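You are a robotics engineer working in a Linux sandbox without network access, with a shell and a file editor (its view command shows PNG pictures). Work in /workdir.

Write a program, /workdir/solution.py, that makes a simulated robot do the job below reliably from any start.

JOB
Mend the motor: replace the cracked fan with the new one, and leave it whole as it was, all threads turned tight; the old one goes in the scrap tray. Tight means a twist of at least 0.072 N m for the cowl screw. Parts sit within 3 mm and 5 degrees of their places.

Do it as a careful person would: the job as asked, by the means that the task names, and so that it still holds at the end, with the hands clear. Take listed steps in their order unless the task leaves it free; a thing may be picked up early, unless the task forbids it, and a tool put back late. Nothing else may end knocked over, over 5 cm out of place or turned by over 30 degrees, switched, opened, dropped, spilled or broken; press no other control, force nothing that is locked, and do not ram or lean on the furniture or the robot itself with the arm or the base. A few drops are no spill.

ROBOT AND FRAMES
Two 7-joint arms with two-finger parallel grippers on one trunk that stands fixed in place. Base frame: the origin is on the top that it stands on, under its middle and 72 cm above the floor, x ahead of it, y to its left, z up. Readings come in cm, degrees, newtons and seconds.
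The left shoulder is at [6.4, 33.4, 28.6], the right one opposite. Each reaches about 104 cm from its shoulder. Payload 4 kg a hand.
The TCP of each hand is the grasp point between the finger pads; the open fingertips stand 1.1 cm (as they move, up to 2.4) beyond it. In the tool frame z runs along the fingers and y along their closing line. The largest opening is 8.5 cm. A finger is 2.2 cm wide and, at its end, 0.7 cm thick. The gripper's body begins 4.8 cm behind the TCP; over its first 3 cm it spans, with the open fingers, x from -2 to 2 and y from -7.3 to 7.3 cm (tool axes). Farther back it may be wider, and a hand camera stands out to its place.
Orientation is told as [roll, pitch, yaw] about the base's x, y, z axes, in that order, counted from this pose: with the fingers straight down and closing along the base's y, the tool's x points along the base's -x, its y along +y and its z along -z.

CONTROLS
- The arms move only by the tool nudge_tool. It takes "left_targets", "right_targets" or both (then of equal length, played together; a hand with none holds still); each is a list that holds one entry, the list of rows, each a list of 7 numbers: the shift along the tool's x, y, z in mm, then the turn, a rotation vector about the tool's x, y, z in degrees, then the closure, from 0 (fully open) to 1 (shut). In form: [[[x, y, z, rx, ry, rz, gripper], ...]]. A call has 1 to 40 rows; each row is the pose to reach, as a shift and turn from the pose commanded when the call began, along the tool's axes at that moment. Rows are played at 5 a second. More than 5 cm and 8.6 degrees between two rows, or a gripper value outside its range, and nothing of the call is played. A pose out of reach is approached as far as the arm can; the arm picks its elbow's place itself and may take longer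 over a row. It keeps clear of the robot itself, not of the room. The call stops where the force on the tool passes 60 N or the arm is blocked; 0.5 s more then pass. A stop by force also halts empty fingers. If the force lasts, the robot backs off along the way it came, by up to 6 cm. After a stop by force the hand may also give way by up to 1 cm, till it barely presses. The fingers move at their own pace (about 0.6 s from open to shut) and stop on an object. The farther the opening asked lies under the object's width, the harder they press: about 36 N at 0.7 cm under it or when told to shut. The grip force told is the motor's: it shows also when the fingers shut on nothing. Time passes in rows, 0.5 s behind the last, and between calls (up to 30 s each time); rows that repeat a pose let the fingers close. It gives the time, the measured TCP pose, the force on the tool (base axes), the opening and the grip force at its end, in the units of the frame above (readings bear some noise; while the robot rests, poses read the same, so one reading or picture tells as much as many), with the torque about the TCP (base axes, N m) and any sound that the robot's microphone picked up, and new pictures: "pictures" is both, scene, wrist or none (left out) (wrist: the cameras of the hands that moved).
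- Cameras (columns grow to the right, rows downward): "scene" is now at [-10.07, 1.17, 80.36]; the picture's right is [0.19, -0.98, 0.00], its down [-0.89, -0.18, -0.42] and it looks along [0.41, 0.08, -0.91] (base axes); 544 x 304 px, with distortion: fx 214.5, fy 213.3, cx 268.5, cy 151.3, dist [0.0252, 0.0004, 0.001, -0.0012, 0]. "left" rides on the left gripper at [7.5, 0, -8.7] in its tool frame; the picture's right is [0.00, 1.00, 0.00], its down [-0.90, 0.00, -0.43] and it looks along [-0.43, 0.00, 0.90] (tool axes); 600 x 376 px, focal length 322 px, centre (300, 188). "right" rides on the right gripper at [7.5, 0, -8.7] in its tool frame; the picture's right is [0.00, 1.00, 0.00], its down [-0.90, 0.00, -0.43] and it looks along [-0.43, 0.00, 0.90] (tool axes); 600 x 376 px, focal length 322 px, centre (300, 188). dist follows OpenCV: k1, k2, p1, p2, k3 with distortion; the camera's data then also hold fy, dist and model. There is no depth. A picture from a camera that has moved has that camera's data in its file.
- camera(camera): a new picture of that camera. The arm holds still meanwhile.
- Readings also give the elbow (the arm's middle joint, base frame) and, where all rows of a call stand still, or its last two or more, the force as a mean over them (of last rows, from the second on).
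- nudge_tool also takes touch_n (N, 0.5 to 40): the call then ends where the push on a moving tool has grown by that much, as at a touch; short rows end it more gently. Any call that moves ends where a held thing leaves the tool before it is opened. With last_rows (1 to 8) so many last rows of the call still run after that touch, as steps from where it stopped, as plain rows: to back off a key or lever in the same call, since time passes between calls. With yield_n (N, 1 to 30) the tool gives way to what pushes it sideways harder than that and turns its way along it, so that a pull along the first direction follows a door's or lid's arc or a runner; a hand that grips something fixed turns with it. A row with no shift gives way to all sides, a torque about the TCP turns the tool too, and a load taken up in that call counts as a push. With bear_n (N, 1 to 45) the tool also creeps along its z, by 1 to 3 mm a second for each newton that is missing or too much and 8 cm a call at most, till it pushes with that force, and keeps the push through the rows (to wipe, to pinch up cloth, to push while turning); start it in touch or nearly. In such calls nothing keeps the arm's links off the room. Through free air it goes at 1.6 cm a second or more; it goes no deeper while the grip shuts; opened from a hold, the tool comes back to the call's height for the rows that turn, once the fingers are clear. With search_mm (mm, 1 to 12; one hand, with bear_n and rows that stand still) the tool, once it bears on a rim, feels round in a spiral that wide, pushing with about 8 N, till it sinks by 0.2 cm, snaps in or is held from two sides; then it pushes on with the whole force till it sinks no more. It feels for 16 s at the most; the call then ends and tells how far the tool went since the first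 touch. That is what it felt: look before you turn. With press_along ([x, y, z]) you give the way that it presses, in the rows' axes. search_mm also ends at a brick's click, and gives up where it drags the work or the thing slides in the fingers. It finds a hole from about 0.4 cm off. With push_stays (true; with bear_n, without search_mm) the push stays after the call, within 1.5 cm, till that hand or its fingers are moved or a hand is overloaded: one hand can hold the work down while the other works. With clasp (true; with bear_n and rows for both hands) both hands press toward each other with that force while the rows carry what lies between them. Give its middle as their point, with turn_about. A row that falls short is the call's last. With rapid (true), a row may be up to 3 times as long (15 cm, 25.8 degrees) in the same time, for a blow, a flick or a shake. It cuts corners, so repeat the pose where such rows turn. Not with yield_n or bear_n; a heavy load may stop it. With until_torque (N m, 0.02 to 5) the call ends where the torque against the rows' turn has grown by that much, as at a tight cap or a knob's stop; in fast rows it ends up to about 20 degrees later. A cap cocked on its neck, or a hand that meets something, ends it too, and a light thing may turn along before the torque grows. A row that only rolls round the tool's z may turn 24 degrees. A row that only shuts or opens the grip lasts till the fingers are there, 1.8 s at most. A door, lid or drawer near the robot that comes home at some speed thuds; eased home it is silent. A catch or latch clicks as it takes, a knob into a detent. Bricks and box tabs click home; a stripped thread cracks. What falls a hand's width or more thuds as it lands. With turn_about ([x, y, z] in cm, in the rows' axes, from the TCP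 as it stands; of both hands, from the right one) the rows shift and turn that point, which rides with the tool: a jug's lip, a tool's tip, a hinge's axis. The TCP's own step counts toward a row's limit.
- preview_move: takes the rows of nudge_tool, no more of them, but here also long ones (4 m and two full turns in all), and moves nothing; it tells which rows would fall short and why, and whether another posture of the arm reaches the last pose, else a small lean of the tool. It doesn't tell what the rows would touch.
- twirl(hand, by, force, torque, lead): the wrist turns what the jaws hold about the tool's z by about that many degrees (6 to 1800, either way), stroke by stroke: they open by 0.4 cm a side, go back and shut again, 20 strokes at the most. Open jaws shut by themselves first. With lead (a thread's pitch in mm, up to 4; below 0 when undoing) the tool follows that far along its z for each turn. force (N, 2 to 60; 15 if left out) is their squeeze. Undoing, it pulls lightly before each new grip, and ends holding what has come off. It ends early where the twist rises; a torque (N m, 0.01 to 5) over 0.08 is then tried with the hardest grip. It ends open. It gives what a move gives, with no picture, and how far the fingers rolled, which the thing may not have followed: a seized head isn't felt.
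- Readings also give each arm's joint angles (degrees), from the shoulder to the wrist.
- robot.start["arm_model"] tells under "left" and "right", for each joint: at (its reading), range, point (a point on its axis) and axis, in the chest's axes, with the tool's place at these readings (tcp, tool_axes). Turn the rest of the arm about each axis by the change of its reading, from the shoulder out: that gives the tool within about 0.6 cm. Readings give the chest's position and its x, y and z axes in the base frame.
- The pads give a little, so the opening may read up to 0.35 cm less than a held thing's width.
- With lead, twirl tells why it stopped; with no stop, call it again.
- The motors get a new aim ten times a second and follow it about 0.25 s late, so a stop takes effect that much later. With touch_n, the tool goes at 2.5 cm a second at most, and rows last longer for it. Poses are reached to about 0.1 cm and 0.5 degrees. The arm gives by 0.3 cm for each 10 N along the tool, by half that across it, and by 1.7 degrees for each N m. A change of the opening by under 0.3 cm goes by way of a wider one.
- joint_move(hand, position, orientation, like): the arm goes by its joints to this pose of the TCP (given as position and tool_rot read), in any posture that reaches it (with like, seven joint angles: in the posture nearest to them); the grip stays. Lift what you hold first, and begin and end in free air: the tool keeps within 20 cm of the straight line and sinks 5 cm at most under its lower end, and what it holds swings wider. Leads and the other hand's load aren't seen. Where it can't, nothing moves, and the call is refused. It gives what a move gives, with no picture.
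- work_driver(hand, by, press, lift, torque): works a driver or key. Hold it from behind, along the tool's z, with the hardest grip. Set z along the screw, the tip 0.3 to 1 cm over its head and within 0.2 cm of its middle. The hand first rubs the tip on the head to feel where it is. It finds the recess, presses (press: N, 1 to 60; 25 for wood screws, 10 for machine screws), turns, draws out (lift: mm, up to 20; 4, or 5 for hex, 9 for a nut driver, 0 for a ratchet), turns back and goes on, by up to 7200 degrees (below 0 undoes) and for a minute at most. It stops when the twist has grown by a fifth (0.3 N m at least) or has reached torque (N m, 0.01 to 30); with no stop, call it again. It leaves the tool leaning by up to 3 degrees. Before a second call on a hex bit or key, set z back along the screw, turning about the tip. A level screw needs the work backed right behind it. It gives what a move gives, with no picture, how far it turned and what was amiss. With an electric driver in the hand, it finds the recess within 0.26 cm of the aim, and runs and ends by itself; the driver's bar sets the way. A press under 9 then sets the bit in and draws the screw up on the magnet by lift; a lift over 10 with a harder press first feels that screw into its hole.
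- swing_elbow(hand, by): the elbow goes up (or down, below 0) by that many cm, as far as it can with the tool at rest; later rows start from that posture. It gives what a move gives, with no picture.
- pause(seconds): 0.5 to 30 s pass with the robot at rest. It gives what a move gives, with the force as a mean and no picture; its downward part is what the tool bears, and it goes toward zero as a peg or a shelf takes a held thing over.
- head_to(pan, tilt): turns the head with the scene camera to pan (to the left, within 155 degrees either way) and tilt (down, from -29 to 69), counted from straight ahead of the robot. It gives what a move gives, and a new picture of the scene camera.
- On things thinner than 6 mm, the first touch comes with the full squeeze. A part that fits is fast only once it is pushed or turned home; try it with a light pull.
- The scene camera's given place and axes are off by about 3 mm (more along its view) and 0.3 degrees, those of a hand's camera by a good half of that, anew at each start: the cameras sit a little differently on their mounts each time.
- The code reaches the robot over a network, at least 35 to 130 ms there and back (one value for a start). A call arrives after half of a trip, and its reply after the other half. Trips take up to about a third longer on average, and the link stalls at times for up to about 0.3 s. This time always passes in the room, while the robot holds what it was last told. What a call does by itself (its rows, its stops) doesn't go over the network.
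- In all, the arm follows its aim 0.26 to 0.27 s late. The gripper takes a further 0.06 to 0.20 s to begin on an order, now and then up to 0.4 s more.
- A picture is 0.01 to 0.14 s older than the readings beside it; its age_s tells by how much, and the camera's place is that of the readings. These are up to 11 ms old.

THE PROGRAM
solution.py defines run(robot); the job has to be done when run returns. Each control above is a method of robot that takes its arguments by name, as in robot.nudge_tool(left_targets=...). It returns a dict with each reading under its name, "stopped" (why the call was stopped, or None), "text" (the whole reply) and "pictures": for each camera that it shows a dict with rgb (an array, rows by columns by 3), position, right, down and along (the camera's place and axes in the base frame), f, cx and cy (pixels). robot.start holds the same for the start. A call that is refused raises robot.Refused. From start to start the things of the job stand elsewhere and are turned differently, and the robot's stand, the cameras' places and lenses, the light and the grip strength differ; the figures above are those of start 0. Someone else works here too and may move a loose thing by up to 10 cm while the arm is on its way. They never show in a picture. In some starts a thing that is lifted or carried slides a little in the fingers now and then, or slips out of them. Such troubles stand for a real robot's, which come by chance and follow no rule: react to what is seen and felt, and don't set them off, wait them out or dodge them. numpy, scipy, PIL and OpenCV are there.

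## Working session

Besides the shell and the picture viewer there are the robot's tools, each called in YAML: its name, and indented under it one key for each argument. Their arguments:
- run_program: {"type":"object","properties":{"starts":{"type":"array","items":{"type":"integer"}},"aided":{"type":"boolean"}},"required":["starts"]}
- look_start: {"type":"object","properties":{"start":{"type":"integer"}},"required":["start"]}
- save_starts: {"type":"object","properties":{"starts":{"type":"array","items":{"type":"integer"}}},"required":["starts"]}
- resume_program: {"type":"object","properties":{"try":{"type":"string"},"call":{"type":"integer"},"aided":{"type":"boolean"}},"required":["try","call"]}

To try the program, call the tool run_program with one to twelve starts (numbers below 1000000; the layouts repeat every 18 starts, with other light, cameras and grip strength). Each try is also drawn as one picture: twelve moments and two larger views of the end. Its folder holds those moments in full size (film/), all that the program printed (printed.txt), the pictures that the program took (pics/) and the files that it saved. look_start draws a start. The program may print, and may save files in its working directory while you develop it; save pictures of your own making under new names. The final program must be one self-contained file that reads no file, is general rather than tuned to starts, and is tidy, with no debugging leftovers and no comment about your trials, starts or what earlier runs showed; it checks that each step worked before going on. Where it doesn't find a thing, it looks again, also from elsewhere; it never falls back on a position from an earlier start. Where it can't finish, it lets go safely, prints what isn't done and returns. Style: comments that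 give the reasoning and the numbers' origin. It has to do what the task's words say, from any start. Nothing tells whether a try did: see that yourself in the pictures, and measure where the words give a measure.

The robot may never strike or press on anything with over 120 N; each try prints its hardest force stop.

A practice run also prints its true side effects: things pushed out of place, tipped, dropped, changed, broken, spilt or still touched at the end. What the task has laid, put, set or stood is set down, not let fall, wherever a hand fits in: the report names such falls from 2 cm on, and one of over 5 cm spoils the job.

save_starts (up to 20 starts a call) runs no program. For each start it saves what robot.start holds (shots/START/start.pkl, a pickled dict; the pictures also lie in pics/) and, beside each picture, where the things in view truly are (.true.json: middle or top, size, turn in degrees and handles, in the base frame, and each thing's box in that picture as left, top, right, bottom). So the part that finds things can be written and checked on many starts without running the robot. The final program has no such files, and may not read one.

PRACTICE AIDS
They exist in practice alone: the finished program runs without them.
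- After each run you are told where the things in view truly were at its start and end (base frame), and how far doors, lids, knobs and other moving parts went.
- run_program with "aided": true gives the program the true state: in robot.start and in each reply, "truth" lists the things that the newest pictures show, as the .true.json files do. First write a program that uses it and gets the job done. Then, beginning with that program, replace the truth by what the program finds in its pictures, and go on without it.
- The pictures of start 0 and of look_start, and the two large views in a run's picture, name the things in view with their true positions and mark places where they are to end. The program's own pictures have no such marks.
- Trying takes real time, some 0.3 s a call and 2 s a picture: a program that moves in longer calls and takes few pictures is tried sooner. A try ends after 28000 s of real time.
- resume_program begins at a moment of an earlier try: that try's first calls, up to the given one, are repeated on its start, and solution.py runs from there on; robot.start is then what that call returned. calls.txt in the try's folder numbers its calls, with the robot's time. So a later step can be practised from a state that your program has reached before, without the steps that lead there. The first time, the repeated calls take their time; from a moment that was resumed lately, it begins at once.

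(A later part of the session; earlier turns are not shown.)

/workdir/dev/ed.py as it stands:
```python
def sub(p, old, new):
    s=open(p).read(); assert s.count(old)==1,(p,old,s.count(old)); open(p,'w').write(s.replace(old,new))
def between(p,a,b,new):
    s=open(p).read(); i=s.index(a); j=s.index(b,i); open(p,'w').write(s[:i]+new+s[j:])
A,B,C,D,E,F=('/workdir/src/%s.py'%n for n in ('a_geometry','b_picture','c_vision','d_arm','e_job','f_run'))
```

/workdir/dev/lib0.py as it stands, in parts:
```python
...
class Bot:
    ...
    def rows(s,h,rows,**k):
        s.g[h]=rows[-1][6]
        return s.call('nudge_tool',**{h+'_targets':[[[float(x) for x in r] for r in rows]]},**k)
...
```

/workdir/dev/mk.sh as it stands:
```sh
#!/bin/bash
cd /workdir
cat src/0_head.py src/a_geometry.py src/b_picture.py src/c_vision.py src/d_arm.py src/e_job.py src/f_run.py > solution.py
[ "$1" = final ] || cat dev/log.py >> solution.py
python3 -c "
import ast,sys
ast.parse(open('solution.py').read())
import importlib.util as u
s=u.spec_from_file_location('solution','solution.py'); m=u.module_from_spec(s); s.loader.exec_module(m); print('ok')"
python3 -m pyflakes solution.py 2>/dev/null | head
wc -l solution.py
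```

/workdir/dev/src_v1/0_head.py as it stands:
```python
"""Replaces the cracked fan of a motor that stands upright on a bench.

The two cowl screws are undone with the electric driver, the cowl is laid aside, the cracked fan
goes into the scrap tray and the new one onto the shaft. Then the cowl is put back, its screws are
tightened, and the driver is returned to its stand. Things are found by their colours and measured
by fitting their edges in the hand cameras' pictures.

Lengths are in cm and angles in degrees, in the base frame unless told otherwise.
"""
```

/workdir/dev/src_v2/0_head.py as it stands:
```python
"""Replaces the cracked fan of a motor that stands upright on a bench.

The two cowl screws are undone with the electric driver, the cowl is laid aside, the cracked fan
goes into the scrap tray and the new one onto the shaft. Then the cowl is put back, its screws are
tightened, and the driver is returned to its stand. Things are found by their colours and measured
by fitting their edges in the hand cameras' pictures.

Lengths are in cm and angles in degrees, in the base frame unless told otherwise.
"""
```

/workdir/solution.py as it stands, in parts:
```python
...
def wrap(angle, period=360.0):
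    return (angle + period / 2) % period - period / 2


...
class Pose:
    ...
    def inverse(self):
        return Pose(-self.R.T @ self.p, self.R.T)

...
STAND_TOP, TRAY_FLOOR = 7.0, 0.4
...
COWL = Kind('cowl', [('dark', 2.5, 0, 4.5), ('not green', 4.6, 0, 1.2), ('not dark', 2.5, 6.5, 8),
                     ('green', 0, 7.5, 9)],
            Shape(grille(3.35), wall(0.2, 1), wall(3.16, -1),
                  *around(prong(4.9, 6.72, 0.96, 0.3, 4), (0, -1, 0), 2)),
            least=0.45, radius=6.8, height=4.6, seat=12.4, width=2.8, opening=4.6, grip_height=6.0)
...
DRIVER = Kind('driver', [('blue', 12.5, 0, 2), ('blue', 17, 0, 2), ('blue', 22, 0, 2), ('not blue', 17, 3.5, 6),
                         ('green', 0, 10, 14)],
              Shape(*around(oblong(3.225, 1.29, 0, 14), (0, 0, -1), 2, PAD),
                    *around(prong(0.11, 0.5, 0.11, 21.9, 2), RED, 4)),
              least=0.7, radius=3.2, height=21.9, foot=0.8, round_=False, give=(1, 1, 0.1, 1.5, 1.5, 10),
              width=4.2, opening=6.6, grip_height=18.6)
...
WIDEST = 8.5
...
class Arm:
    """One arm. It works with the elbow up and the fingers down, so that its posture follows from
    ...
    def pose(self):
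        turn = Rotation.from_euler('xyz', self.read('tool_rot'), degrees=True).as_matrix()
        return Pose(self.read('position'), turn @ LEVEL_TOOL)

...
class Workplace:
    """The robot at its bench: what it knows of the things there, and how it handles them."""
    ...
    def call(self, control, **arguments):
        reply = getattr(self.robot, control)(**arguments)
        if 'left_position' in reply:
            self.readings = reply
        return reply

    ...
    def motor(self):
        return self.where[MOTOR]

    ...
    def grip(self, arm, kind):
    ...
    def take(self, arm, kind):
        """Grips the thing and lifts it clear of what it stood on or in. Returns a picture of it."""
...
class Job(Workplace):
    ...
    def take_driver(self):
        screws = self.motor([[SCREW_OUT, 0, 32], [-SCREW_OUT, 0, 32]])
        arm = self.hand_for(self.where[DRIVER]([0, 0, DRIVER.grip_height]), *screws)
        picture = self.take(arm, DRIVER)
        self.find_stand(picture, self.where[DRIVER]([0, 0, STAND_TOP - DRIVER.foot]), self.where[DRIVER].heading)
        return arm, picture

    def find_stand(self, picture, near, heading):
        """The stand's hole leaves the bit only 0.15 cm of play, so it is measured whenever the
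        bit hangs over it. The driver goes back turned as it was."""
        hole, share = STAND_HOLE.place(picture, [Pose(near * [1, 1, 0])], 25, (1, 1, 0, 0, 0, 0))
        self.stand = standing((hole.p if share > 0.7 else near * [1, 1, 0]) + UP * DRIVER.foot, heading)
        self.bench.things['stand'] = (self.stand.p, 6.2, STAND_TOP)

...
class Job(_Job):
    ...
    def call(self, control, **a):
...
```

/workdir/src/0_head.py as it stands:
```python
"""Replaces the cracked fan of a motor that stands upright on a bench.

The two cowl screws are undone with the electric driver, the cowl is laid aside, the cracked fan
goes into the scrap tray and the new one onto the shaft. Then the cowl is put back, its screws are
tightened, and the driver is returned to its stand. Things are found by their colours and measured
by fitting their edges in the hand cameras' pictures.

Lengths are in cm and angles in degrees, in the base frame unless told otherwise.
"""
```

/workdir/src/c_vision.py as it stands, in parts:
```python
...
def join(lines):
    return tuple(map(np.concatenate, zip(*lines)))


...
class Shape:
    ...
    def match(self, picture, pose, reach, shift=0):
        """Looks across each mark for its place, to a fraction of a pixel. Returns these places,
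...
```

run_program:
  starts: [67,68,69,70,71,73,74,75,76,77,78,61]

```text
start 67: the program ran to its end; ended at 402 s after 209 calls; force stops 0; side effects: none; picture: runs/043_start67/film.png
truly, at the start (base frame, cm): new fan middle [40.3, -8.1, 1.1], turned -81.0 degrees; fan cowl middle [23.3, 2.1, 14.7], turned 135.0 degrees; cowl screw middle [27.4, -2.0, 12.5], turned 135.0 degrees; cracked fan middle [23.3, 2.1, 14.0], turned 135.0 degrees; scrap tray top [21.3, -21.1, 0.4], turned 79.0 degrees; scrap tray middle [21.3, -21.1, 2.0], turned 169.0 degrees
truly, at the end (base frame, cm): new fan middle [23.3, 2.1, 14.0], turned -45.0 degrees; fan cowl middle [23.3, 2.2, 14.7], turned 135.0 degrees; cowl screw middle [27.4, -2.0, 12.5], turned -169.0 degrees; cracked fan middle [21.4, -21.0, 1.5], turned 120.0 degrees; scrap tray top [21.3, -21.1, 0.4], turned 79.0 degrees; electric cross screwdriver middle [-0.7, 16.1, 15.9], turned 135.0 degrees; scrap tray middle [21.3, -21.1, 2.0], turned 169.0 degrees
truly, parts that move: electric cross screwdriver shaft turns from 0 (shut) to 360 (open) degrees: -0 at the start, -0 to 8393.8 on the way, 3570.2 at the end; way bar (green end pushed in: it drives in; red: o slides from -5 (shut) to 5 (open) mm: -5 at the start, -5 to 5 on the way, -5 at the end
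The motor is mended, and the cracked fan is in the scrap tray.

start 68: the program ran to its end; ended at 411 s after 228 calls; force stops 0; side effects: none; picture: runs/043_start68/film.png
truly, at the start (base frame, cm): new fan middle [45.3, 63.2, 1.1], turned 22.0 degrees; fan cowl middle [26.2, 44.5, 14.7], turned -135.0 degrees; cowl screw middle [30.3, 48.6, 12.5], turned -135.0 degrees; cracked fan middle [26.2, 44.5, 14.0], turned -135.0 degrees; scrap tray top [59.8, 38.1, 0.4], turned 130.0 degrees; leaflet middle [36.2, 15.2, 13.3], turned -127.0 degrees; electric cross screwdriver middle [12.1, 20.4, 15.9], turned -135.0 degrees; scrap tray middle [59.8, 38.1, 2.0], turned -140.0 degrees
truly, at the end (base frame, cm): new fan middle [26.1, 44.6, 14.0], turned 45.0 degrees; fan cowl middle [26.1, 44.6, 14.7], turned -135.0 degrees; cowl screw middle [30.3, 48.6, 12.5], turned 180.0 degrees; cracked fan middle [58.9, 38.1, 1.5], turned -149.0 degrees; electric cross screwdriver middle [12.4, 20.5, 15.9], turned -135.0 degrees; leaflet middle [36.2, 15.2, 13.3], turned -127.0 degrees; scrap tray middle [59.8, 38.1, 2.0], turned -140.0 degrees
truly, parts that move: electric cross screwdriver shaft turns from 0 (shut) to 360 (open) degrees: -0 at the start, -0 to 8768.4 on the way, 4021.6 at the end; way bar (green end pushed in: it drives in; red: o slides from -5 (shut) to 5 (open) mm: -5 at the start, -5 to 5 on the way, -5 at the end
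The motor is mended, and the cracked fan is in the scrap tray.

start 69: the program ran to its end; ended at 398 s after 214 calls; force stops 0; side effects: none; picture: runs/043_start69/film.png
truly, at the start (base frame, cm): new fan middle [34.1, 58.6, 1.1], turned 75.0 degrees; fan cowl middle [26.2, 44.5, 14.7], turned -135.0 degrees; cowl screw middle [30.3, 48.6, 12.5], turned -135.0 degrees; cracked fan middle [26.2, 44.5, 14.0], turned -135.0 degrees; scrap tray top [57.7, 56.5, 0.4], turned 106.0 degrees; leaflet middle [39.8, 12.7, 13.3], turned -140.0 degrees; electric cross screwdriver middle [12.1, 20.4, 15.9], turned -135.0 degrees; scrap tray middle [57.7, 56.5, 2.0], turned -164.0 degrees
truly, at the end (base frame, cm): new fan middle [26.2, 44.5, 14.0], turned 45.0 degrees; fan cowl middle [26.2, 44.6, 14.7], turned -135.0 degrees; cowl screw middle [30.3, 48.6, 12.5], turned -83.0 degrees; cracked fan middle [57.6, 56.5, 1.5], turned -134.0 degrees; scrap tray top [57.7, 56.5, 0.4], turned 106.0 degrees; leaflet middle [39.8, 12.7, 13.3], turned -140.0 degrees; electric cross screwdriver middle [12.2, 20.4, 15.9], turned -135.0 degrees; way bar (green end pushed in: it drives in; red: o middle [12.5, 20.1, 10.8], slid to -0.5 (shut -0.5, open 0.5); scrap tray middle [57.7, 56.5, 2.0], turned -164.0 degrees
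truly, parts that move: electric cross screwdriver shaft turns from 0 (shut) to 360 (open) degrees: -0 at the start, -0 to 8922.8 on the way, 4169.7 at the end; way bar (green end pushed in: it drives in; red: o slides from -5 (shut) to 5 (open) mm: -5 at the start, -5 to 5 on the way, -5 at the end
The motor is mended, and the cracked fan is in the scrap tray.

start 70: the program ran to its end; ended at 409 s after 223 calls; force stops 0; side effects: none; picture: runs/043_start70/film.png
truly, at the start (base frame, cm): new fan middle [40.1, 55.5, 1.1], turned 122.0 degrees; fan cowl middle [26.2, 44.5, 14.7], turned -135.0 degrees; cracked fan middle [26.2, 44.5, 14.0], turned -135.0 degrees; scrap tray top [58.6, 41.9, 0.4], turned 111.0 degrees; leaflet middle [41.5, 11.5, 13.3], turned -130.0 degrees; electric cross screwdriver middle [12.1, 20.4, 15.9], turned -135.0 degrees; scrap tray middle [58.6, 41.9, 2.0], turned -159.0 degrees
truly, at the end (base frame, cm): new fan middle [26.1, 44.6, 14.0], turned 45.0 degrees; fan cowl middle [26.1, 44.6, 14.7], turned -135.0 degrees; cowl screw middle [30.3, 48.6, 12.5], turned 152.0 degrees; cracked fan middle [58.5, 41.8, 1.5], turned -149.0 degrees; scrap tray top [58.6, 41.9, 0.4], turned 111.0 degrees; leaflet middle [41.5, 11.5, 13.3], turned -130.0 degrees; electric cross screwdriver middle [11.9, 20.5, 15.9], turned -157.0 degrees; way bar (green end pushed in: it drives in; red: o middle [12.1, 20.0, 10.9], slid to -0.5 (shut -0.5, open 0.5); scrap tray middle [58.6, 41.9, 2.0], turned -159.0 degrees
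truly, parts that move: electric cross screwdriver shaft turns from 0 (shut) to 360 (open) degrees: -0 at the start, -0 to 8408.6 on the way, 3641.6 at the end; way bar (green end pushed in: it drives in; red: o slides from -5 (shut) to 5 (open) mm: -5 at the start, -5 to 5 on the way, -5 at the end
The motor is mended, and the cracked fan is in the scrap tray.

start 71: the program ran to its end; ended at 394 s after 209 calls; force stops 0; side effects: none; picture: runs/043_start71/film.png
truly, at the start (base frame, cm): new fan middle [33.4, 59.2, 1.1], turned -62.0 degrees; fan cowl middle [26.2, 44.5, 14.7], turned -135.0 degrees; cowl screw middle [30.3, 48.6, 12.5], turned -135.0 degrees; cowl screw middle [22.1, 40.4, 12.5], turned -135.0 degrees; cracked fan middle [26.2, 44.5, 14.0], turned -135.0 degrees; scrap tray top [59.4, 42.6, 0.4], turned 142.0 degrees; leaflet middle [41.2, 9.3, 13.3], turned -148.0 degrees; electric cross screwdriver middle [12.1, 20.4, 15.9], turned -135.0 degrees
truly, at the end (base frame, cm): new fan middle [26.1, 44.5, 14.0], turned -135.0 degrees; fan cowl middle [26.2, 44.6, 14.7], turned -135.0 degrees; cowl screw middle [30.3, 48.6, 12.5], turned 71.0 degrees; cracked fan middle [58.4, 42.5, 1.5], turned -150.0 degrees; scrap tray top [59.4, 42.6, 0.4], turned 142.0 degrees; leaflet middle [41.2, 9.3, 13.3], turned -148.0 degrees; electric cross screwdriver middle [12.2, 20.6, 15.9], turned -135.0 degrees; scrap tray middle [59.4, 42.6, 2.0], turned -128.0 degrees
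truly, parts that move: electric cross screwdriver shaft turns from 0 (shut) to 360 (open) degrees: -0 at the start, -0 to 8919.5 on the way, 4099.2 at the end; way bar (green end pushed in: it drives in; red: o slides from -5 (shut) to 5 (open) mm: -5 at the start, -5 to 5 on the way, -5 at the end
The motor is mended, and the cracked fan is in the scrap tray.

start 73: the program ran to its end; ended at 412 s after 236 calls; force stops 0; side effects: none; picture: runs/043_start73/film.png
truly, at the start (base frame, cm): new fan middle [40.1, 57.3, 1.1], turned 104.0 degrees; fan cowl middle [26.2, 44.5, 14.7], turned -135.0 degrees; cowl screw middle [30.3, 48.6, 12.5], turned -135.0 degrees; cracked fan middle [26.2, 44.5, 14.0], turned -135.0 degrees; scrap tray top [60.6, 42.3, 0.4], turned 131.0 degrees; leaflet middle [43.3, 2.2, 13.3], turned -146.0 degrees; electric cross screwdriver middle [12.1, 20.4, 15.9], turned -135.0 degrees
truly, at the end (base frame, cm): new fan middle [26.1, 44.6, 14.0], turned 44.0 degrees; fan cowl middle [26.1, 44.6, 14.7], turned -135.0 degrees; cowl screw middle [30.3, 48.6, 12.5], turned -177.0 degrees; cracked fan middle [60.2, 42.2, 1.5], turned -150.0 degrees; scrap tray top [60.6, 42.3, 0.4], turned 131.0 degrees; leaflet middle [43.3, 2.2, 13.3], turned -146.0 degrees; electric cross screwdriver middle [12.2, 20.4, 15.9], turned -160.0 degrees; scrap tray middle [60.6, 42.3, 2.0], turned -139.0 degrees
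truly, parts that move: electric cross screwdriver shaft turns from 0 (shut) to 360 (open) degrees: -0 at the start, -0 to 8678.1 on the way, 3984.6 at the end; way bar (green end pushed in: it drives in; red: o slides from -5 (shut) to 5 (open) mm: -5 at the start, -5 to 5 on the way, -5 at the end
The motor is mended, and the cracked fan is in the scrap tray.

start 74: the program ran to its end; ended at 419 s after 234 calls; force stops 0; side effects: none; picture: runs/043_start74/film.png
truly, at the start (base frame, cm): new fan middle [29.5, 10.0, 1.1], turned 110.0 degrees; fan cowl middle [44.5, 19.1, 14.7], turned 45.0 degrees; cowl screw middle [40.4, 15.0, 12.5], turned 45.0 degrees; cowl screw middle [48.6, 23.2, 12.5], turned 45.0 degrees; cracked fan middle [44.5, 19.1, 14.0], turned 45.0 degrees; scrap tray top [11.9, 12.6, 0.4], turned -40.0 degrees; electric cross screwdriver middle [58.6, 43.2, 15.9], turned 45.0 degrees; leaflet middle [30.4, 51.1, 13.3], turned 22.0 degrees; scrap tray middle [11.9, 12.6, 2.0], turned 50.0 degrees; way bar (green end pushed in: it drives in; red: o middle [58.3, 43.5, 10.8], slid to -0.5 (shut -0.5, open 0.5); electric cross screwdriver shaft middle [58.7, 43.2, 5.5], turned to -0.0 degrees (shut 0.0, open 360.0)
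truly, at the end (base frame, cm): new fan middle [44.5, 19.0, 14.0], turned -135.0 degrees; fan cowl middle [44.5, 19.0, 14.7], turned 45.0 degrees; cowl screw middle [40.4, 15.0, 12.5], turned 85.0 degrees; cowl screw middle [48.6, 23.2, 12.5], turned -76.0 degrees; cracked fan middle [12.0, 12.7, 1.5], turned -3.0 degrees; scrap tray top [11.9, 12.6, 0.4], turned -40.0 degrees; electric cross screwdriver middle [58.8, 43.4, 15.9], turned 44.0 degrees; leaflet middle [30.4, 51.1, 13.3], turned 22.0 degrees; scrap tray middle [11.9, 12.6, 2.0], turned 50.0 degrees
truly, parts that move: way bar (green end pushed in: it drives in; red: o slides from -5 (shut) to 5 (open) mm: -5 at the start, -5 to 5 on the way, -5 at the end; electric cross screwdriver shaft turns from 0 (shut) to 360 (open) degrees: -0 at the start, -0 to 8816.4 on the way, 3992.9 at the end
The motor is mended, and the cracked fan is in the scrap tray.

start 75: the program ran to its end; ended at 449 s after 243 calls; force stops 0; side effects: none; picture: runs/043_start75/film.png
truly, at the start (base frame, cm): new fan middle [41.8, 64.3, 1.1], turned -39.0 degrees; fan cowl middle [26.2, 44.5, 14.7], turned -135.0 degrees; cowl screw middle [30.3, 48.6, 12.5], turned -135.0 degrees; cowl screw middle [22.1, 40.4, 12.5], turned -135.0 degrees; cracked fan middle [26.2, 44.5, 14.0], turned -135.0 degrees; scrap tray top [52.0, 39.0, 0.4], turned 99.0 degrees; leaflet middle [33.5, -0.4, 13.3], turned -132.0 degrees; electric cross screwdriver middle [12.1, 20.4, 15.9], turned -135.0 degrees
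truly, at the end (base frame, cm): new fan middle [26.2, 44.5, 14.0], turned 45.0 degrees; fan cowl middle [26.1, 44.5, 14.7], turned -135.0 degrees; cowl screw middle [30.3, 48.6, 12.5], turned 79.0 degrees; cracked fan middle [51.3, 39.0, 1.5], turned -150.0 degrees; scrap tray top [52.0, 39.0, 0.4], turned 99.0 degrees; leaflet middle [33.5, -0.4, 13.3], turned -132.0 degrees; electric cross screwdriver middle [12.0, 20.7, 15.9], turned -135.0 degrees; scrap tray middle [52.0, 39.0, 2.0], turned -171.0 degrees
truly, parts that move: electric cross screwdriver shaft turns from 0 (shut) to 360 (open) degrees: -0 at the start, -0 to 8697.4 on the way, 3962 at the end; way bar (green end pushed in: it drives in; red: o slides from -5 (shut) to 5 (open) mm: -5 at the start, -5 to 5 on the way, -5 at the end
The motor is mended, and the cracked fan is in the scrap tray.

start 76: the program ran to its end; ended at 410 s after 221 calls; force stops 0; side effects: none; picture: runs/043_start76/film.png
truly, at the start (base frame, cm): new fan middle [42.3, -13.2, 1.1], turned 28.0 degrees; fan cowl middle [23.3, 2.1, 14.7], turned 135.0 degrees; cowl screw middle [27.4, -2.0, 12.5], turned 135.0 degrees; cracked fan middle [23.3, 2.1, 14.0], turned 135.0 degrees; scrap tray top [16.4, -22.9, 0.4], turned 48.0 degrees; scrap tray middle [16.4, -22.9, 2.0], turned 138.0 degrees
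truly, at the end (base frame, cm): new fan middle [23.3, 2.1, 14.0], turned -45.0 degrees; fan cowl middle [23.3, 2.1, 14.7], turned 135.0 degrees; cowl screw middle [27.4, -2.0, 12.5], turned 120.0 degrees; cracked fan middle [16.3, -22.8, 1.5], turned 136.0 degrees; scrap tray top [16.4, -22.9, 0.4], turned 48.0 degrees; electric cross screwdriver middle [-0.8, 16.5, 15.9], turned 135.0 degrees; way bar (green end pushed in: it drives in; red: o middle [-1.1, 16.0, 10.9], slid to -0.5 (shut -0.5, open 0.5); scrap tray middle [16.4, -22.9, 2.0], turned 138.0 degrees
truly, parts that move: electric cross screwdriver shaft turns from 0 (shut) to 360 (open) degrees: -0 at the start, -0 to 8674.4 on the way, 3882.6 at the end; way bar (green end pushed in: it drives in; red: o slides from -5 (shut) to 5 (open) mm: -5 at the start, -5 to 5 on the way, -5 at the end
The motor is mended, and the cracked fan is in the scrap tray.

start 77: the program ran to its end; ended at 421 s after 222 calls; force stops 0; side effects: none; picture: runs/043_start77/film.png
truly, at the start (base frame, cm): new fan middle [41.9, 52.1, 1.1], turned -25.0 degrees; fan cowl middle [26.2, 44.5, 14.7], turned -135.0 degrees; cracked fan middle [26.2, 44.5, 14.0], turned -135.0 degrees; scrap tray top [56.0, 42.2, 0.4], turned 162.0 degrees; leaflet middle [42.0, 3.4, 13.3], turned -145.0 degrees; electric cross screwdriver middle [12.1, 20.4, 15.9], turned -135.0 degrees; scrap tray middle [56.0, 42.2, 2.0], turned -108.0 degrees
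truly, at the end (base frame, cm): new fan middle [26.2, 44.5, 14.0], turned 45.0 degrees; fan cowl middle [26.1, 44.5, 14.7], turned -135.0 degrees; cowl screw middle [30.3, 48.6, 12.5], turned 26.0 degrees; cracked fan middle [55.7, 42.1, 1.5], turned -149.0 degrees; scrap tray top [56.0, 42.2, 0.4], turned 162.0 degrees; leaflet middle [42.0, 3.4, 13.3], turned -145.0 degrees; electric cross screwdriver middle [12.2, 20.4, 15.9], turned -134.0 degrees; scrap tray middle [56.0, 42.2, 2.0], turned -108.0 degrees
truly, parts that move: electric cross screwdriver shaft turns from 0 (shut) to 360 (open) degrees: -0 at the start, -0 to 8773.2 on the way, 4016.3 at the end; way bar (green end pushed in: it drives in; red: o slides from -5 (shut) to 5 (open) mm: -5 at the start, -5 to 5 on the way, -5 at the end
The motor is mended, and the cracked fan is in the scrap tray.

start 78: the program ran to its end; ended at 403 s after 208 calls; force stops 0; side effects: none; picture: runs/043_start78/film.png
truly, at the start (base frame, cm): new fan middle [38.8, 56.8, 1.1], turned -25.0 degrees; fan cowl middle [26.2, 44.5, 14.7], turned -135.0 degrees; cowl screw middle [30.3, 48.6, 12.5], turned -135.0 degrees; cowl screw middle [22.1, 40.4, 12.5], turned -135.0 degrees; cracked fan middle [26.2, 44.5, 14.0], turned -135.0 degrees; scrap tray top [56.7, 45.2, 0.4], turned 148.0 degrees; leaflet middle [38.8, 14.1, 13.3], turned -128.0 degrees; electric cross screwdriver middle [12.1, 20.4, 15.9], turned -135.0 degrees
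truly, at the end (base frame, cm): new fan middle [26.2, 44.5, 14.0], turned 45.0 degrees; fan cowl middle [26.2, 44.6, 14.7], turned -135.0 degrees; cowl screw middle [30.3, 48.6, 12.5], turned -66.0 degrees; cracked fan middle [55.8, 45.0, 1.5], turned -149.0 degrees; scrap tray top [56.7, 45.2, 0.4], turned 148.0 degrees; leaflet middle [38.8, 14.1, 13.3], turned -128.0 degrees; electric cross screwdriver middle [12.3, 20.5, 15.9], turned -135.0 degrees; way bar (green end pushed in: it drives in; red: o middle [12.5, 20.1, 10.8], slid to -0.5 (shut -0.5, open 0.5); scrap tray middle [56.7, 45.2, 2.0], turned -122.0 degrees
truly, parts that move: electric cross screwdriver shaft turns from 0 (shut) to 360 (open) degrees: -0 at the start, -0 to 8472 on the way, 3641 at the end; way bar (green end pushed in: it drives in; red: o slides from -5 (shut) to 5 (open) mm: -5 at the start, -5 to 5 on the way, -5 at the end
The motor is mended, and the cracked fan is in the scrap tray.

start 61: the program ran to its end; ended at 431 s after 245 calls; force stops 0; side effects: none; picture: runs/043_start61/film.png
truly, at the start (base frame, cm): new fan middle [25.0, -5.3, 1.1], turned 29.0 degrees; fan cowl middle [37.5, 12.0, 14.7], turned 45.0 degrees; cowl screw middle [33.4, 7.9, 12.5], turned 45.0 degrees; cowl screw middle [41.6, 16.1, 12.5], turned 45.0 degrees; cracked fan middle [37.5, 12.0, 14.0], turned 45.0 degrees; scrap tray top [17.9, 21.4, 0.4], turned -71.0 degrees; electric cross screwdriver middle [51.5, 36.2, 15.9], turned 45.0 degrees; way bar (green end pushed in: it drives in; red: o middle [51.2, 36.5, 10.8], slid to -0.5 (shut -0.5, open 0.5); leaflet middle [36.1, 53.7, 13.3], turned 49.0 degrees; scrap tray middle [17.9, 21.4, 2.0],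 turned 19.0 degrees
truly, at the end (base frame, cm): new fan middle [37.5, 12.0, 14.0], turned 45.0 degrees; fan cowl middle [37.4, 12.0, 14.7], turned 45.0 degrees; cowl screw middle [33.4, 7.9, 12.5], turned -108.0 degrees; cowl screw middle [41.6, 16.1, 12.5], turned -176.0 degrees; cracked fan middle [18.7, 21.5, 1.5], turned 59.0 degrees; scrap tray top [17.9, 21.4, 0.4], turned -71.0 degrees; electric cross screwdriver middle [51.7, 35.8, 15.9], turned 46.0 degrees; scrap tray middle [17.9, 21.4, 2.0], turned 19.0 degrees; electric cross screwdriver shaft middle [51.6, 36.1, 5.5], turned to 3741.0 degrees (shut 0.0, open 360.0)
truly, parts that move: way bar (green end pushed in: it drives in; red: o slides from -5 (shut) to 5 (open) mm: -5 at the start, -5 to 5 on the way, -5 at the end; electric cross screwdriver shaft turns from 0 (shut) to 360 (open) degrees: -0 at the start, -0 to 8501.2 on the way, 3741 at the end
The motor is mended, and the cracked fan is in the scrap tray.
```

```bash
cd /workdir; python3 dev/odd.py 043 | cut -c1-700
```

```text
start61 | 3s str | 23r held cracked fan [-0.46, -0.16, -0.52] [-1.08, 0.98, 0.2] | 42l bear 3.0 x5 tip [26.97  6.94  1.67]
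start67 | 15l stop: stopped in row 5 (left hand): it sank and bears again, or is held from two sides; the comm [-1.14 16.38 19.43] [-0.1 -0.7 -2.4] | 15l bear 3.0 x5 tip [27.06  6.72  0.73] | 22l str | 27l stop: stopped in row 5 (left hand): it sank and bears again, or is held from two sides; the comm [23.19  2.15 16.59] [ 0.2 -0.8  0.6] | 27l bear 6.0 x5 tip [ 0.   -0.02 13.  ] | 37l bear 6.0 x5 tip [ 5.9  -0.17 13.57] | 38l bear 6.0 x5 tip [-5.72  0.01 13.6 ]
start68 | 3s str
start69 | 3s str
start70 | 38l str
start71 | 23l held cracked fan [0.05, 0.03, 0.05] [1.13, 0.47, 3.1] | 42l bear 3.0 x5 tip [-26.97  -6.97   1.62]
start73 | 3s str | 27l held new fan [-0.06, -0.07, -0.08] [-0.98, 0.36, -2.6]
start74 | 3s str | 27l stop: stopped in row 5 (left hand): it sank and bears again, or is held from two sides; the comm [44.47 18.96 16.56] [-0.1  0.2  1.6] | 27l bear 6.0 x5 tip [ 0.01 -0.01 13.07] | 38l bear 6.0 x5 tip [-5.81  0.06 13.57] | 42l bear 3.0 x5 tip [26.9   6.92  1.5 ]
start75 | 3s str | 15l bear 3.0 x5 tip [-26.99  -7.     1.65] | 27l stop: stopped in row 5 (left hand): it sank and bears again, or is held from two sides; the comm [26.15 44.56 16.56] [ 0.9 -0.1  0.7] | 27l bear 6.0 x5 tip [ 0.06  0.04 12.94] | 37l bear 6.0 x5 tip [ 5.76 -0.01 13.51] | 38l bear 6.0 x5 tip [-5.9   0.04 13.61]
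start76 | 3s str | 42l bear 3.0 x5 tip [27.02  6.98  2.  ] | 43l str
start77 | 3s str
start78 | 23l held cracked fan [0.14, -0.07, 0.31] [0.56, 0.22, -0.2] | 28l str
```

```bash
cd /workdir; for s in 70 73 68 75; do grep -A5 "hang_up<remove" runs/043_start$s/log.txt | cut -c1-175 | sed 's/the force on the tool changed by as much as was asked//' | head -7; done; python3 - <<'EOF'
import glob,re,collections,numpy as np
D=collections.defaultdict(list)
for f in glob.glob('/workdir/runs/043_start*/log.txt'):
    tag=''
    for l in open(f):
        m=re.match(r' *(\d+) +(\d+)s (\w) (\S*)',l)
        if m and not l.startswith('    '): tag='<'.join(m.group(4).split('<')[:3])
        m=re.match(r'    (find|held|on_motor|peg) ?([a-z ]*?)(?: near|:| \[| None).*#([\d.,]*)',l)
        if m and m.group(3): D[m.group(1),m.group(2),tag].append(max(map(float,m.group(3).split(','))))
for k,v in sorted(D.items()): print(k,len(v),np.round(np.quantile(v,[0,.25,.5,1]),2))
EOF
```

```text
 19 161s l check_grip<bring<hang_up<remove_cowl [12.1 20.4 30. ] q [ 21 -27 -21 124 -10  81  -8]
    held cowl: [-0.03  0.02 -0.05] h-0.2 l[ 0.87 -0.29] #0.67
    stop: stopped in row 9 (left hand): ; the c [12.07 20.44 25.71] [ 0.8  0.7 -0.1]
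 20 169s l hang_up<remove_cowl [12.1 20.6 31.7] q [ 21 -28 -20 122 -10  84  -8]
    peg [12.17 20.48 19.65] h59.7 l[1.61 0.56] #0.65
== scrap_old_fan
 21 174s l approach<grip<take<scrap_old_fan [26.2 44.8 21.5] q [ -6  -4  23 129   2  55   0]
 19 170s l check_grip<bring<hang_up<remove_cowl [12.  20.4 30.2] q [ 79 -24   8 125   3  79  33]
    held cowl: [-0.02 -0.01 -0.06] h-0.0 l[1.22 0.1 ] #0.61
    stop: stopped in row 11 (left hand): ; the  [11.99 20.64 25.73] [0.1 0.6 0.5]
 20 180s l hang_up<remove_cowl [11.9 20.7 31.8] q [ 77 -27   8 123   2  82  34]
    peg [11.99 20.54 19.68] h165.1 l[ 1.01 -1.38] #0.67
== scrap_old_fan
 21 186s l approach<grip<take<scrap_old_fan [26.2 44.5 21.6] q [ 30  -8  54 130   8  56  -8]
 19 164s l check_grip<bring<hang_up<remove_cowl [11.7 20.5 30.1] q [ 37 -25 -15 125  -6  80 -19]
    held cowl: [-0.03  0.03  0.04] h-0.1 l[ 0.89 -0.21] #0.67
    stop: stopped in row 9 (left hand): ; the c [11.69 20.44 25.65] [ 0.4  0.7 -1.1]
 20 175s l hang_up<remove_cowl [11.6 20.6 31.7] q [ 37 -27 -14 122  -6  82 -19]
    peg [11.79 20.49 19.65] h60.0 l[1.08 0.11] #0.60
== scrap_old_fan
 21 180s l approach<grip<take<scrap_old_fan [26.4 44.5 21.6] q [ 13  -5  40 129   4  55  -2]
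 19 173s l check_grip<bring<hang_up<remove_cowl [11.4 20.9 30. ] q [ 51 -25  -6 126  -4  79  48]
    held cowl: [-0.04 -0.03 -0.06] h-0.1 l[ 0.76 -0.  ] #0.70
    stop: stopped in row 11 (left hand): ; the  [11.62 20.56 25.64] [-1.3 -0.9 -0.3]
 20 183s l hang_up<remove_cowl [11.5 20.6 31.7] q [ 51 -26  -6 122  -4  82  49]
    peg [11.57 20.46 19.64] h165.0 l[ 0.24 -0.99] #0.69
== scrap_old_fan
 21 190s l approach<grip<take<scrap_old_fan [25.9 44.5 21.6] q [  0  -5  29 129   3  55  -1]
('find', 'driver', 'approach<grip<take') 26 [1. 1. 1. 1.]
('find', 'driver', 'calibrate<survey') 12 [0.93 1.   1.   1.  ]
('find', 'driver', 'stow_driver<loosen_screws') 12 [1. 1. 1. 1.]
('find', 'driver', 'stow_driver<tighten_screws') 12 [1. 1. 1. 1.]
('find', 'motor', 'look_down<locate<survey') 12 [0.71 0.73 0.74 0.78]
('find', 'new fan', 'approach<grip<take') 14 [0.91 0.94 0.96 0.97]
('find', 'new fan', 'calibrate<survey') 12 [0.81 0.86 0.9  0.93]
('find', 'scrap tray', 'calibrate<survey') 12 [0.77 0.84 0.92 1.  ]
('held', 'cowl', 'check_grip<bring<hang_up') 12 [0.61 0.63 0.67 0.71]
('held', 'cowl', 'check_grip<bring<mount') 12 [0.67 0.7  0.72 0.78]
('held', 'cowl', 'check_grip<take<mount') 12 [0.59 0.64 0.66 0.78]
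('held', 'cowl', 'check_grip<take<remove_cowl') 12 [0.5  0.62 0.62 0.66]
('held', 'cracked fan', 'check_grip<bring<over') 12 [0.45 0.5  0.51 0.58]
('held', 'cracked fan', 'check_grip<take<scrap_old_fan') 12 [0.55 0.59 0.65 0.75]
('held', 'driver', 'check_grip<bring<onto_screw') 48 [0.95 0.95 0.97 1.  ]
('held', 'driver', 'check_grip<bring<set_way') 24 [0.94 0.99 1.   1.  ]
('held', 'driver', 'check_grip<bring<stow_driver') 24 [0.95 1.   1.   1.  ]
('held', 'driver', 'check_grip<set_way<tighten_screws') 24 [0.95 0.97 1.   1.  ]
('held', 'driver', 'check_grip<take<take_driver') 24 [0.95 1.   1.   1.  ]
('held', 'driver', 'check_grip<tighten_screws') 12 [0.95 0.95 0.98 1.  ]
('held', 'new fan', 'check_grip<bring<mount') 12 [0.65 0.69 0.8  0.92]
('held', 'new fan', 'check_grip<take<mount') 12 [0.77 0.82 0.82 0.88]
('on_motor', 'cowl', 'approach<grip<take') 12 [0.7  0.73 0.74 0.78]
('on_motor', 'cowl', 'look_down<tighten_screws') 12 [0.62 0.64 0.65 0.7 ]
('on_motor', 'cowl', 'mount<refit_cowl') 12 [0.6  0.64 0.68 0.74]
('on_motor', 'cracked fan', 'approach<grip<take') 12 [0.57 0.84 0.86 0.9 ]
('on_motor', 'new fan', 'mount<fit_new_fan') 12 [0.81 0.88 0.95 0.97]
('peg', '', 'approach<grip<take') 12 [0.61 0.64 0.64 0.72]
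('peg', '', 'hang_up<remove_cowl') 12 [0.6  0.65 0.66 0.7 ]
```

```bash
cd /workdir; grep -l "slipped out of the fingers" runs/*/log.txt runs/*/printed.txt 2>/dev/null; for f in $(grep -l "slipped out of the fingers;" runs/*/log.txt); do echo "--- $f"; grep -B4 -A7 "slipped out of the fingers;" $f | cut -c1-190; done | head -120
```

```text
runs/021_start1/log.txt
runs/022_start2/log.txt
runs/024_start29/log.txt
runs/027_start42/log.txt
runs/028_start33/log.txt
runs/030_start10/log.txt
runs/036_start26/log.txt
runs/041_start26/log.txt
runs/021_start1/printed.txt
runs/022_start2/printed.txt
runs/024_start29/printed.txt
runs/027_start42/printed.txt
runs/028_start33/printed.txt
runs/030_start10/printed.txt
runs/036_start26/printed.txt
runs/041_start26/printed.txt
--- runs/021_start1/log.txt
    shut 2.40
 23 178s l check_grip<take<scrap_old_fan [26.2 44.7 21.8] q [ -3  -5  25 129   2  55   0]
    held cracked fan: [0.1  0.08 0.13] h-0.3 l[ 0.49 -0.61]
    !! nudge_tool ['heard: thud']
The cracked fan slipped out of the fingers; picking it up again.
 24 186s l look_down<locate<after_slip [56.7 41.2 22.4] q [  2  32  19  80 -11  70   3]
    find cracked fan near [56.6 41.2]: [56.76 41.9   0.  ] h53.7 l[0. 0.]
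 25 189s l approach<take<scrap_old_fan [56.6 42.   8.7] q [  1  42  18  90 -16  50   6]
    find cracked fan near [56.8 41.9]: [56.67 41.84  0.  ] h53.8 l[0. 0.]
    shut 2.37
 26 200s l check_grip<take<scrap_old_fan [56.7 41.8  8.6] q [  1  42  18  90 -15  50   5]
    held cracked fan: [ 0.24 -0.01  0.43] h1.0 l[ 0.52 -0.49]
--- runs/022_start2/log.txt
 22 229s l check_grip<take<scrap_old_fan [44.4 19.  21.8] q [ 11  19 -12 101   4  60   3]
    held cracked fan: [ 0.   -0.03  0.08] h-0.0 l[-0.39  0.25]
    stop: stopped in row 15 (left hand): the held thing left the tool; the commanded pose is now the [10.8  16.49 27.97] [-0.8 -0.6  0.1]
    !! nudge_tool ['heard: thud']
The cracked fan slipped out of the fingers; picking it up again.
 23 238s l look_down<locate<after_slip [10.8 16.7 22. ] q [ 30 -16 -32 134  -9  60  18]
    find cracked fan near [10.9 16.3]: None
 24 241s l look_down<locate<after_slip [19.1 17.8 22.5] q [ 19  -9 -25 130  -5  58   5]
    find cracked fan near [19. 18.]: [17.17 17.59 -0.  ] h12.0 l[0. 0.]
 25 251s r approach<take<scrap_old_fan [17.  17.6  8.8] q [ 71  42 -11  88  10  51  -1]
    find cracked fan near [17.2 17.6]: None
 26 254s r look_down<locate<approach<take<scrap_old_fan [17.1 17.6 22. ] q [ 71  33 -11  79   6  69  -7]
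--- runs/024_start29/log.txt
    shut 2.36
 22 200s l check_grip<take<scrap_old_fan [16.2  9.1 21.6] q [ 75   0   8 125   0  55  -3]
    held cracked fan: [-0.02 -0.05  0.03] h-0.3 l[-0.92  0.8 ]
    !! nudge_tool ['heard: thud']
The cracked fan slipped out of the fingers; picking it up again.
 23 208s l look_down<locate<after_slip [ 17.2 -15.4  22.1] q [81 29  6 84 -3 67  1]
    find cracked fan near [ 17.2 -15.3]: [ 16.77 -17.07   0.  ] h112.0 l[0. 0.]
 24 211s l approach<take<scrap_old_fan [ 16.8 -17.    8.7] q [80 41  4 90 -3 49 11]
    find cracked fan near [ 16.8 -17.1]: [ 16.82 -16.98   0.  ] h112.3 l[0. 0.]
    shut 2.40
 25 219s l check_grip<take<scrap_old_fan [ 16.8 -17.    8.8] q [79 41  3 90 -3 49 10]
    held cracked fan: [-0.24  0.    0.41] h1.1 l[-1.38 -0.62] (1.8s)
--- runs/027_start42/log.txt
 22 211s l approach<take<scrap_old_fan [26.4 44.8 21.5] q [-20  -3  10 129   0  54   3]
    on_motor cracked fan: [ 0.02  0.01 12.97] h-0.1 l[-0.04  0.3 ]
    shut 2.40
    stop: stopped in row 8 (left hand): the held thing left the tool; the commanded pose is now the  [26.11 44.49 18.45] [-0.6 -1.6  0.2]
The cracked fan slipped out of the fingers; picking it up again.
 23 225s l look_down<locate<after_slip [26.  44.5 22.2] q [-20  -4  10 128   1  57  -1]
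    on_motor cracked fan: [-0.03  0.   12.98] h0.4 l[-0.14  0.18]
 24 227s l approach<take<scrap_old_fan [26.3 44.4 21.6] q [-20  -4   9 129   1  54   1]
    on_motor cracked fan: [-0.06 -0.01 12.97] h0.4 l[-0.05  0.09]
    shut 2.41
 25 237s l check_grip<take<scrap_old_fan [26.2 44.5 21.6] q [-20  -4  10 129   1  54   1]
    held cracked fan: [0.01 0.05 0.1 ] h0.1 l[ 0.84 -1.23]
    stop: stopped in row 12 (left hand): the held thing left the tool; the commanded pose is now the [52.77 44.21 27.95] [-0.2 -0.3 -0.2]
    !! nudge_tool ['heard: thud']
The cracked fan slipped out of the fingers; picking it up again.
 26 245s l look_down<locate<after_slip [52.4 44.4 22.1] q [-11  27   4  87  -2  66   1]
    find cracked fan near [52.7 44.2]: None
 27 250s l look_down<locate<after_slip [33.  45.  22.1] q [-16   4   9 119  -1  56  -5]
    find cracked fan near [33. 45.]: [46.93 43.08  0.  ] h21.2 l[0. 0.]
 28 254s l approach<take<scrap_old_fan [46.8 43.   9. ] q [-11  32   4 109  -4  39  -4]
    find cracked fan near [46.9 43.1]: None (1.6s)
 29 258s l look_down<locate<approach<take<scrap_old_fan [47.  43.  21.9] q [-11  20   4  98  -2  61   0]
--- runs/028_start33/log.txt
101 186s l check_grip<restore [26.1 44.6 22.7] q [-11  -5  18 127   2  58   1]
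    held cracked fan: None (2.3s)
DROP from [66.9 58.9  6.7]
The cracked fan slipped out of the fingers; picking it up again.
102 201s l look_down<locate<after_slip<drop_at<series<snippet [67.  58.7 28.3] q [-21  56  14  21 -12 102   3]
    fallen cracked fan near [66.9 58.8]: None
103 205s l look_down<locate<after_slip<drop_at<series<snippet [66.9 58.9 27.8] q [-19  56  22  22 -19 102 -76]
    fallen cracked fan near [66.9 58.8]: None
104 212s l look_down<locate<after_slip<drop_at<series<snippet [66.8 58.8 28. ] q [-23  56   3  21  -3 102  81]
    fallen cracked fan near [66.9 58.8]: None
105 216s l look_down<locate<after_slip<drop_at<series<snippet [34.3 46.6 27.9] q [ -6   2  20 110  -1  68   2]
--
107 248s l check_grip<take<drop_at<series<snippet [26.1 44.5 21.9] q [ -8  -4  20 128   2  56   0]
    held cracked fan: [0.15 0.01 0.07] h-0.2 l[ 0.89 -1.29]
TAKEN
DROP from [60.3 48.2  6.4]
The cracked fan slipped out of the fingers; picking it up again.
108 259s l look_down<locate<after_slip<drop_at<series<snippet [60.3 48.2 28. ] q [-8 37 16 60 -9 84  6]
    fallen cracked fan near [60.3 48.2]: [60.03 49.02  2.83] h34.3 l[42.25 11.7 ] (8.6s)
  TRUE [60.2, 48.3, 3.3] tilt 43 | est [60.2 48.3  3.6] tilt 44
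109 272s l approach<grip<take<drop_at<series<snippet [60.7 47.1 11.2] q [-17  45  -5  76   4  59  86]
    shut 2.40
110 286s l check_grip<take<drop_at<series<snippet [60.9 45.8 10.4] q [-16  46  -6  77   5  58  84]
    held cracked fan: [ 0.04 -0.03  0.05] h-0.0 l[ 1.02 -0.59]
--
114 319s l check_grip<take<drop_at<series<snippet [40.1 67.1  8.7] q [-26  40  31  98 -26  49  23]
    held cracked fan: [-0.07 -0.1   0.12] h0.2 l[-0.32 -0.04]
TAKEN
DROP from [63.4 60.   6.4]
The cracked fan slipped out of the fingers; picking it up again.
115 332s l look_down<locate<after_slip<drop_at<series<snippet [63.4 59.7 27.8] q [-17  50  28  36 -21  97   8]
    fallen cracked fan near [63.4 60. ]: None (8.7s)
116 344s l look_down<locate<after_slip<drop_at<series<snippet [63.2 60.4 28.1] q [-15  52  41  36 -31  99 -67]
    fallen cracked fan near [63.4 60. ]: [59.64 57.89  0.01] h122.8 l[-0.55  0.47] (8.8s)
  TRUE [59.7, 58.1, 1.5] tilt 0 | est [59.7 57.9  1.1] tilt 1
117 357s l approach<grip<take<drop_at<series<snippet [59.7 57.6  8.8] q [-13  52  25  70 -22  64   6]
    shut 2.40
118 368s l check_grip<take<drop_at<series<snippet [59.7 57.9  8.9] q [-12  52  26  71 -22  63   6]
    held cracked fan: [ 0.04 -0.03  0.09] h-0.0 l[ 0.14 -0.47] (2.2s)
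TAKEN
DROP from [33.9 52.6  3.1]
The cracked fan slipped out of the fingers; picking it up again.
119 382s l look_down<locate<after_slip<drop_at<series<snippet [33.8 52.4 27.9] q [ -6   6  33 106  -4  69   5]
    fallen cracked fan near [33.9 52.6]: [33.94 52.53  1.11] h126.8 l[-0.94 -0.17] (14.3s)
  TRUE [34.0, 52.6, 2.1] tilt 0 | est [33.9 52.5  2.2] tilt 1
120 398s l approach<grip<take<drop_at<series<snippet [33.6 52.6  9.8] q [-15  25  28 124 -21  36  22]
    shut 2.37
121 413s l check_grip<take<drop_at<series<snippet [33.9 52.6 10. ] q [-15  25  28 124 -21  36  20]
    held cracked fan: [-0.04 -0.05  0.03] h-0.1 l[-0.04 -0.35]
TAKEN
DROP from [29.4 51.8 18.9]
    !! nudge_tool ['heard: thud']
The cracked fan slipped out of the fingers; picking it up again.
122 421s l look_down<locate<after_slip<drop_at<series<snippet [29.4 52.  28. ] q [ -5   1  35 111   0  68   1]
    fallen cracked fan near [29.4 51.8]: [39.35 49.94  0.06] h158.7 l[-0.6   0.18] (15.7s)
  TRUE [39.4, 50.0, 1.1] tilt 0 | est [39.4 49.9  1.2] tilt 1
123 439s l approach<grip<take<drop_at<series<snippet [39.5 49.9  9. ] q [ -8  29  27 118 -22  38  17]
```

```bash
cd /workdir; cat > dev/p.py <<'EOF'
from ed import *
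sub(E, '''        picture = self.take(arm, DRIVER)
        self.find_stand(picture, self.where[DRIVER]([0, 0, STAND_TOP - DRIVER.foot]), self.where[DRIVER].heading)
        return arm, picture
''', '''        picture = self.take(arm, DRIVER)
        driver = self.where[DRIVER]
        # It goes back turned as it was at first. Under the cowl it may have turned a little.
        turned = wrap(driver.heading - self.stand.heading, 180) if self.stand else 0
        self.find_stand(picture, driver([0, 0, STAND_TOP - DRIVER.foot]), driver.heading - turned)
        return arm, picture
''')
sub(E, '''        bit hangs over it. The driver goes back turned as it was."""''', '''        bit hangs over it."""''')
EOF
python3 dev/p.py; cat > dev/inject.py <<'EOF'

# dev only: lets a carried part go at a random moment, to practise the recovery
_nudge = Arm.nudge
LEFT = dict(DROPS); RNG = []
def nudge(self, rows, **options):
    if not RNG: RNG.append(np.random.default_rng(int(self.robot.start['pictures']['scene']['rgb'].sum())))
    kind = self.load
    if kind and LEFT.get(kind.name, 0) > 0 and 'bear_n' not in options and len(rows) > 2:
        p = 1 / 16 if any(f.name == 'travel' for f in traceback.extract_stack()) else 1 / 200
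        hit = np.flatnonzero(RNG[0].random(len(rows)) < p)
        if len(hit):
            k = hit[0]; LEFT[kind.name] -= 1
            wide = 1 - (kind.width + 1.2) / WIDEST
            rr = [[float(x) for x in r] + [1.0 if i < k else wide] for i, r in enumerate(list(rows[:k + 2]) + [rows[:k + 2][-1]] * 2)]
            self.job.call('nudge_tool', **{f'{self.name}_targets': [rr]})
            print('DROP', kind.name, 'from', self.pose(self.grip.p).round(1), 'rel motor', self.job.motor.inverse()(self.pose(self.grip.p)).round(1))
            return _nudge(self, [np.zeros(6)] * 3)
    return _nudge(self, rows, **options)
Arm.nudge = nudge
_as = Workplace.after_slip
def after_slip(self, arm):
    kind = arm.load
    try: _as(self, arm)
    finally:
        n = {'cowl': 'fan cowl', 'driver': 'electric cross screwdriver'}.get(kind.name, kind.name); t = self.T.get(n)
        last = [t for t in self.readings.get('truth', []) if t['name'] == 'cowl screw' and kind is COWL]
        print('  TRUE', t and (t['centre'], t.get('tilt')), '| est', self.where[kind]([0, 0, kind.height / 2]).round(1), round(self.where[kind].tilt), [(s['centre'], s.get('tilt')) for s in last])
Workplace.after_slip = after_slip
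EOF
cat > dev/mkinj.sh <<'EOF'
#!/bin/bash
cd /workdir; dev/mk.sh; echo "DROPS = $1" >> solution.py; cat dev/inject.py >> solution.py
EOF
chmod +x dev/mkinj.sh; dev/mkinj.sh "{'cracked fan': 2, 'new fan': 2}"
```

```text
ok
1610 solution.py
```

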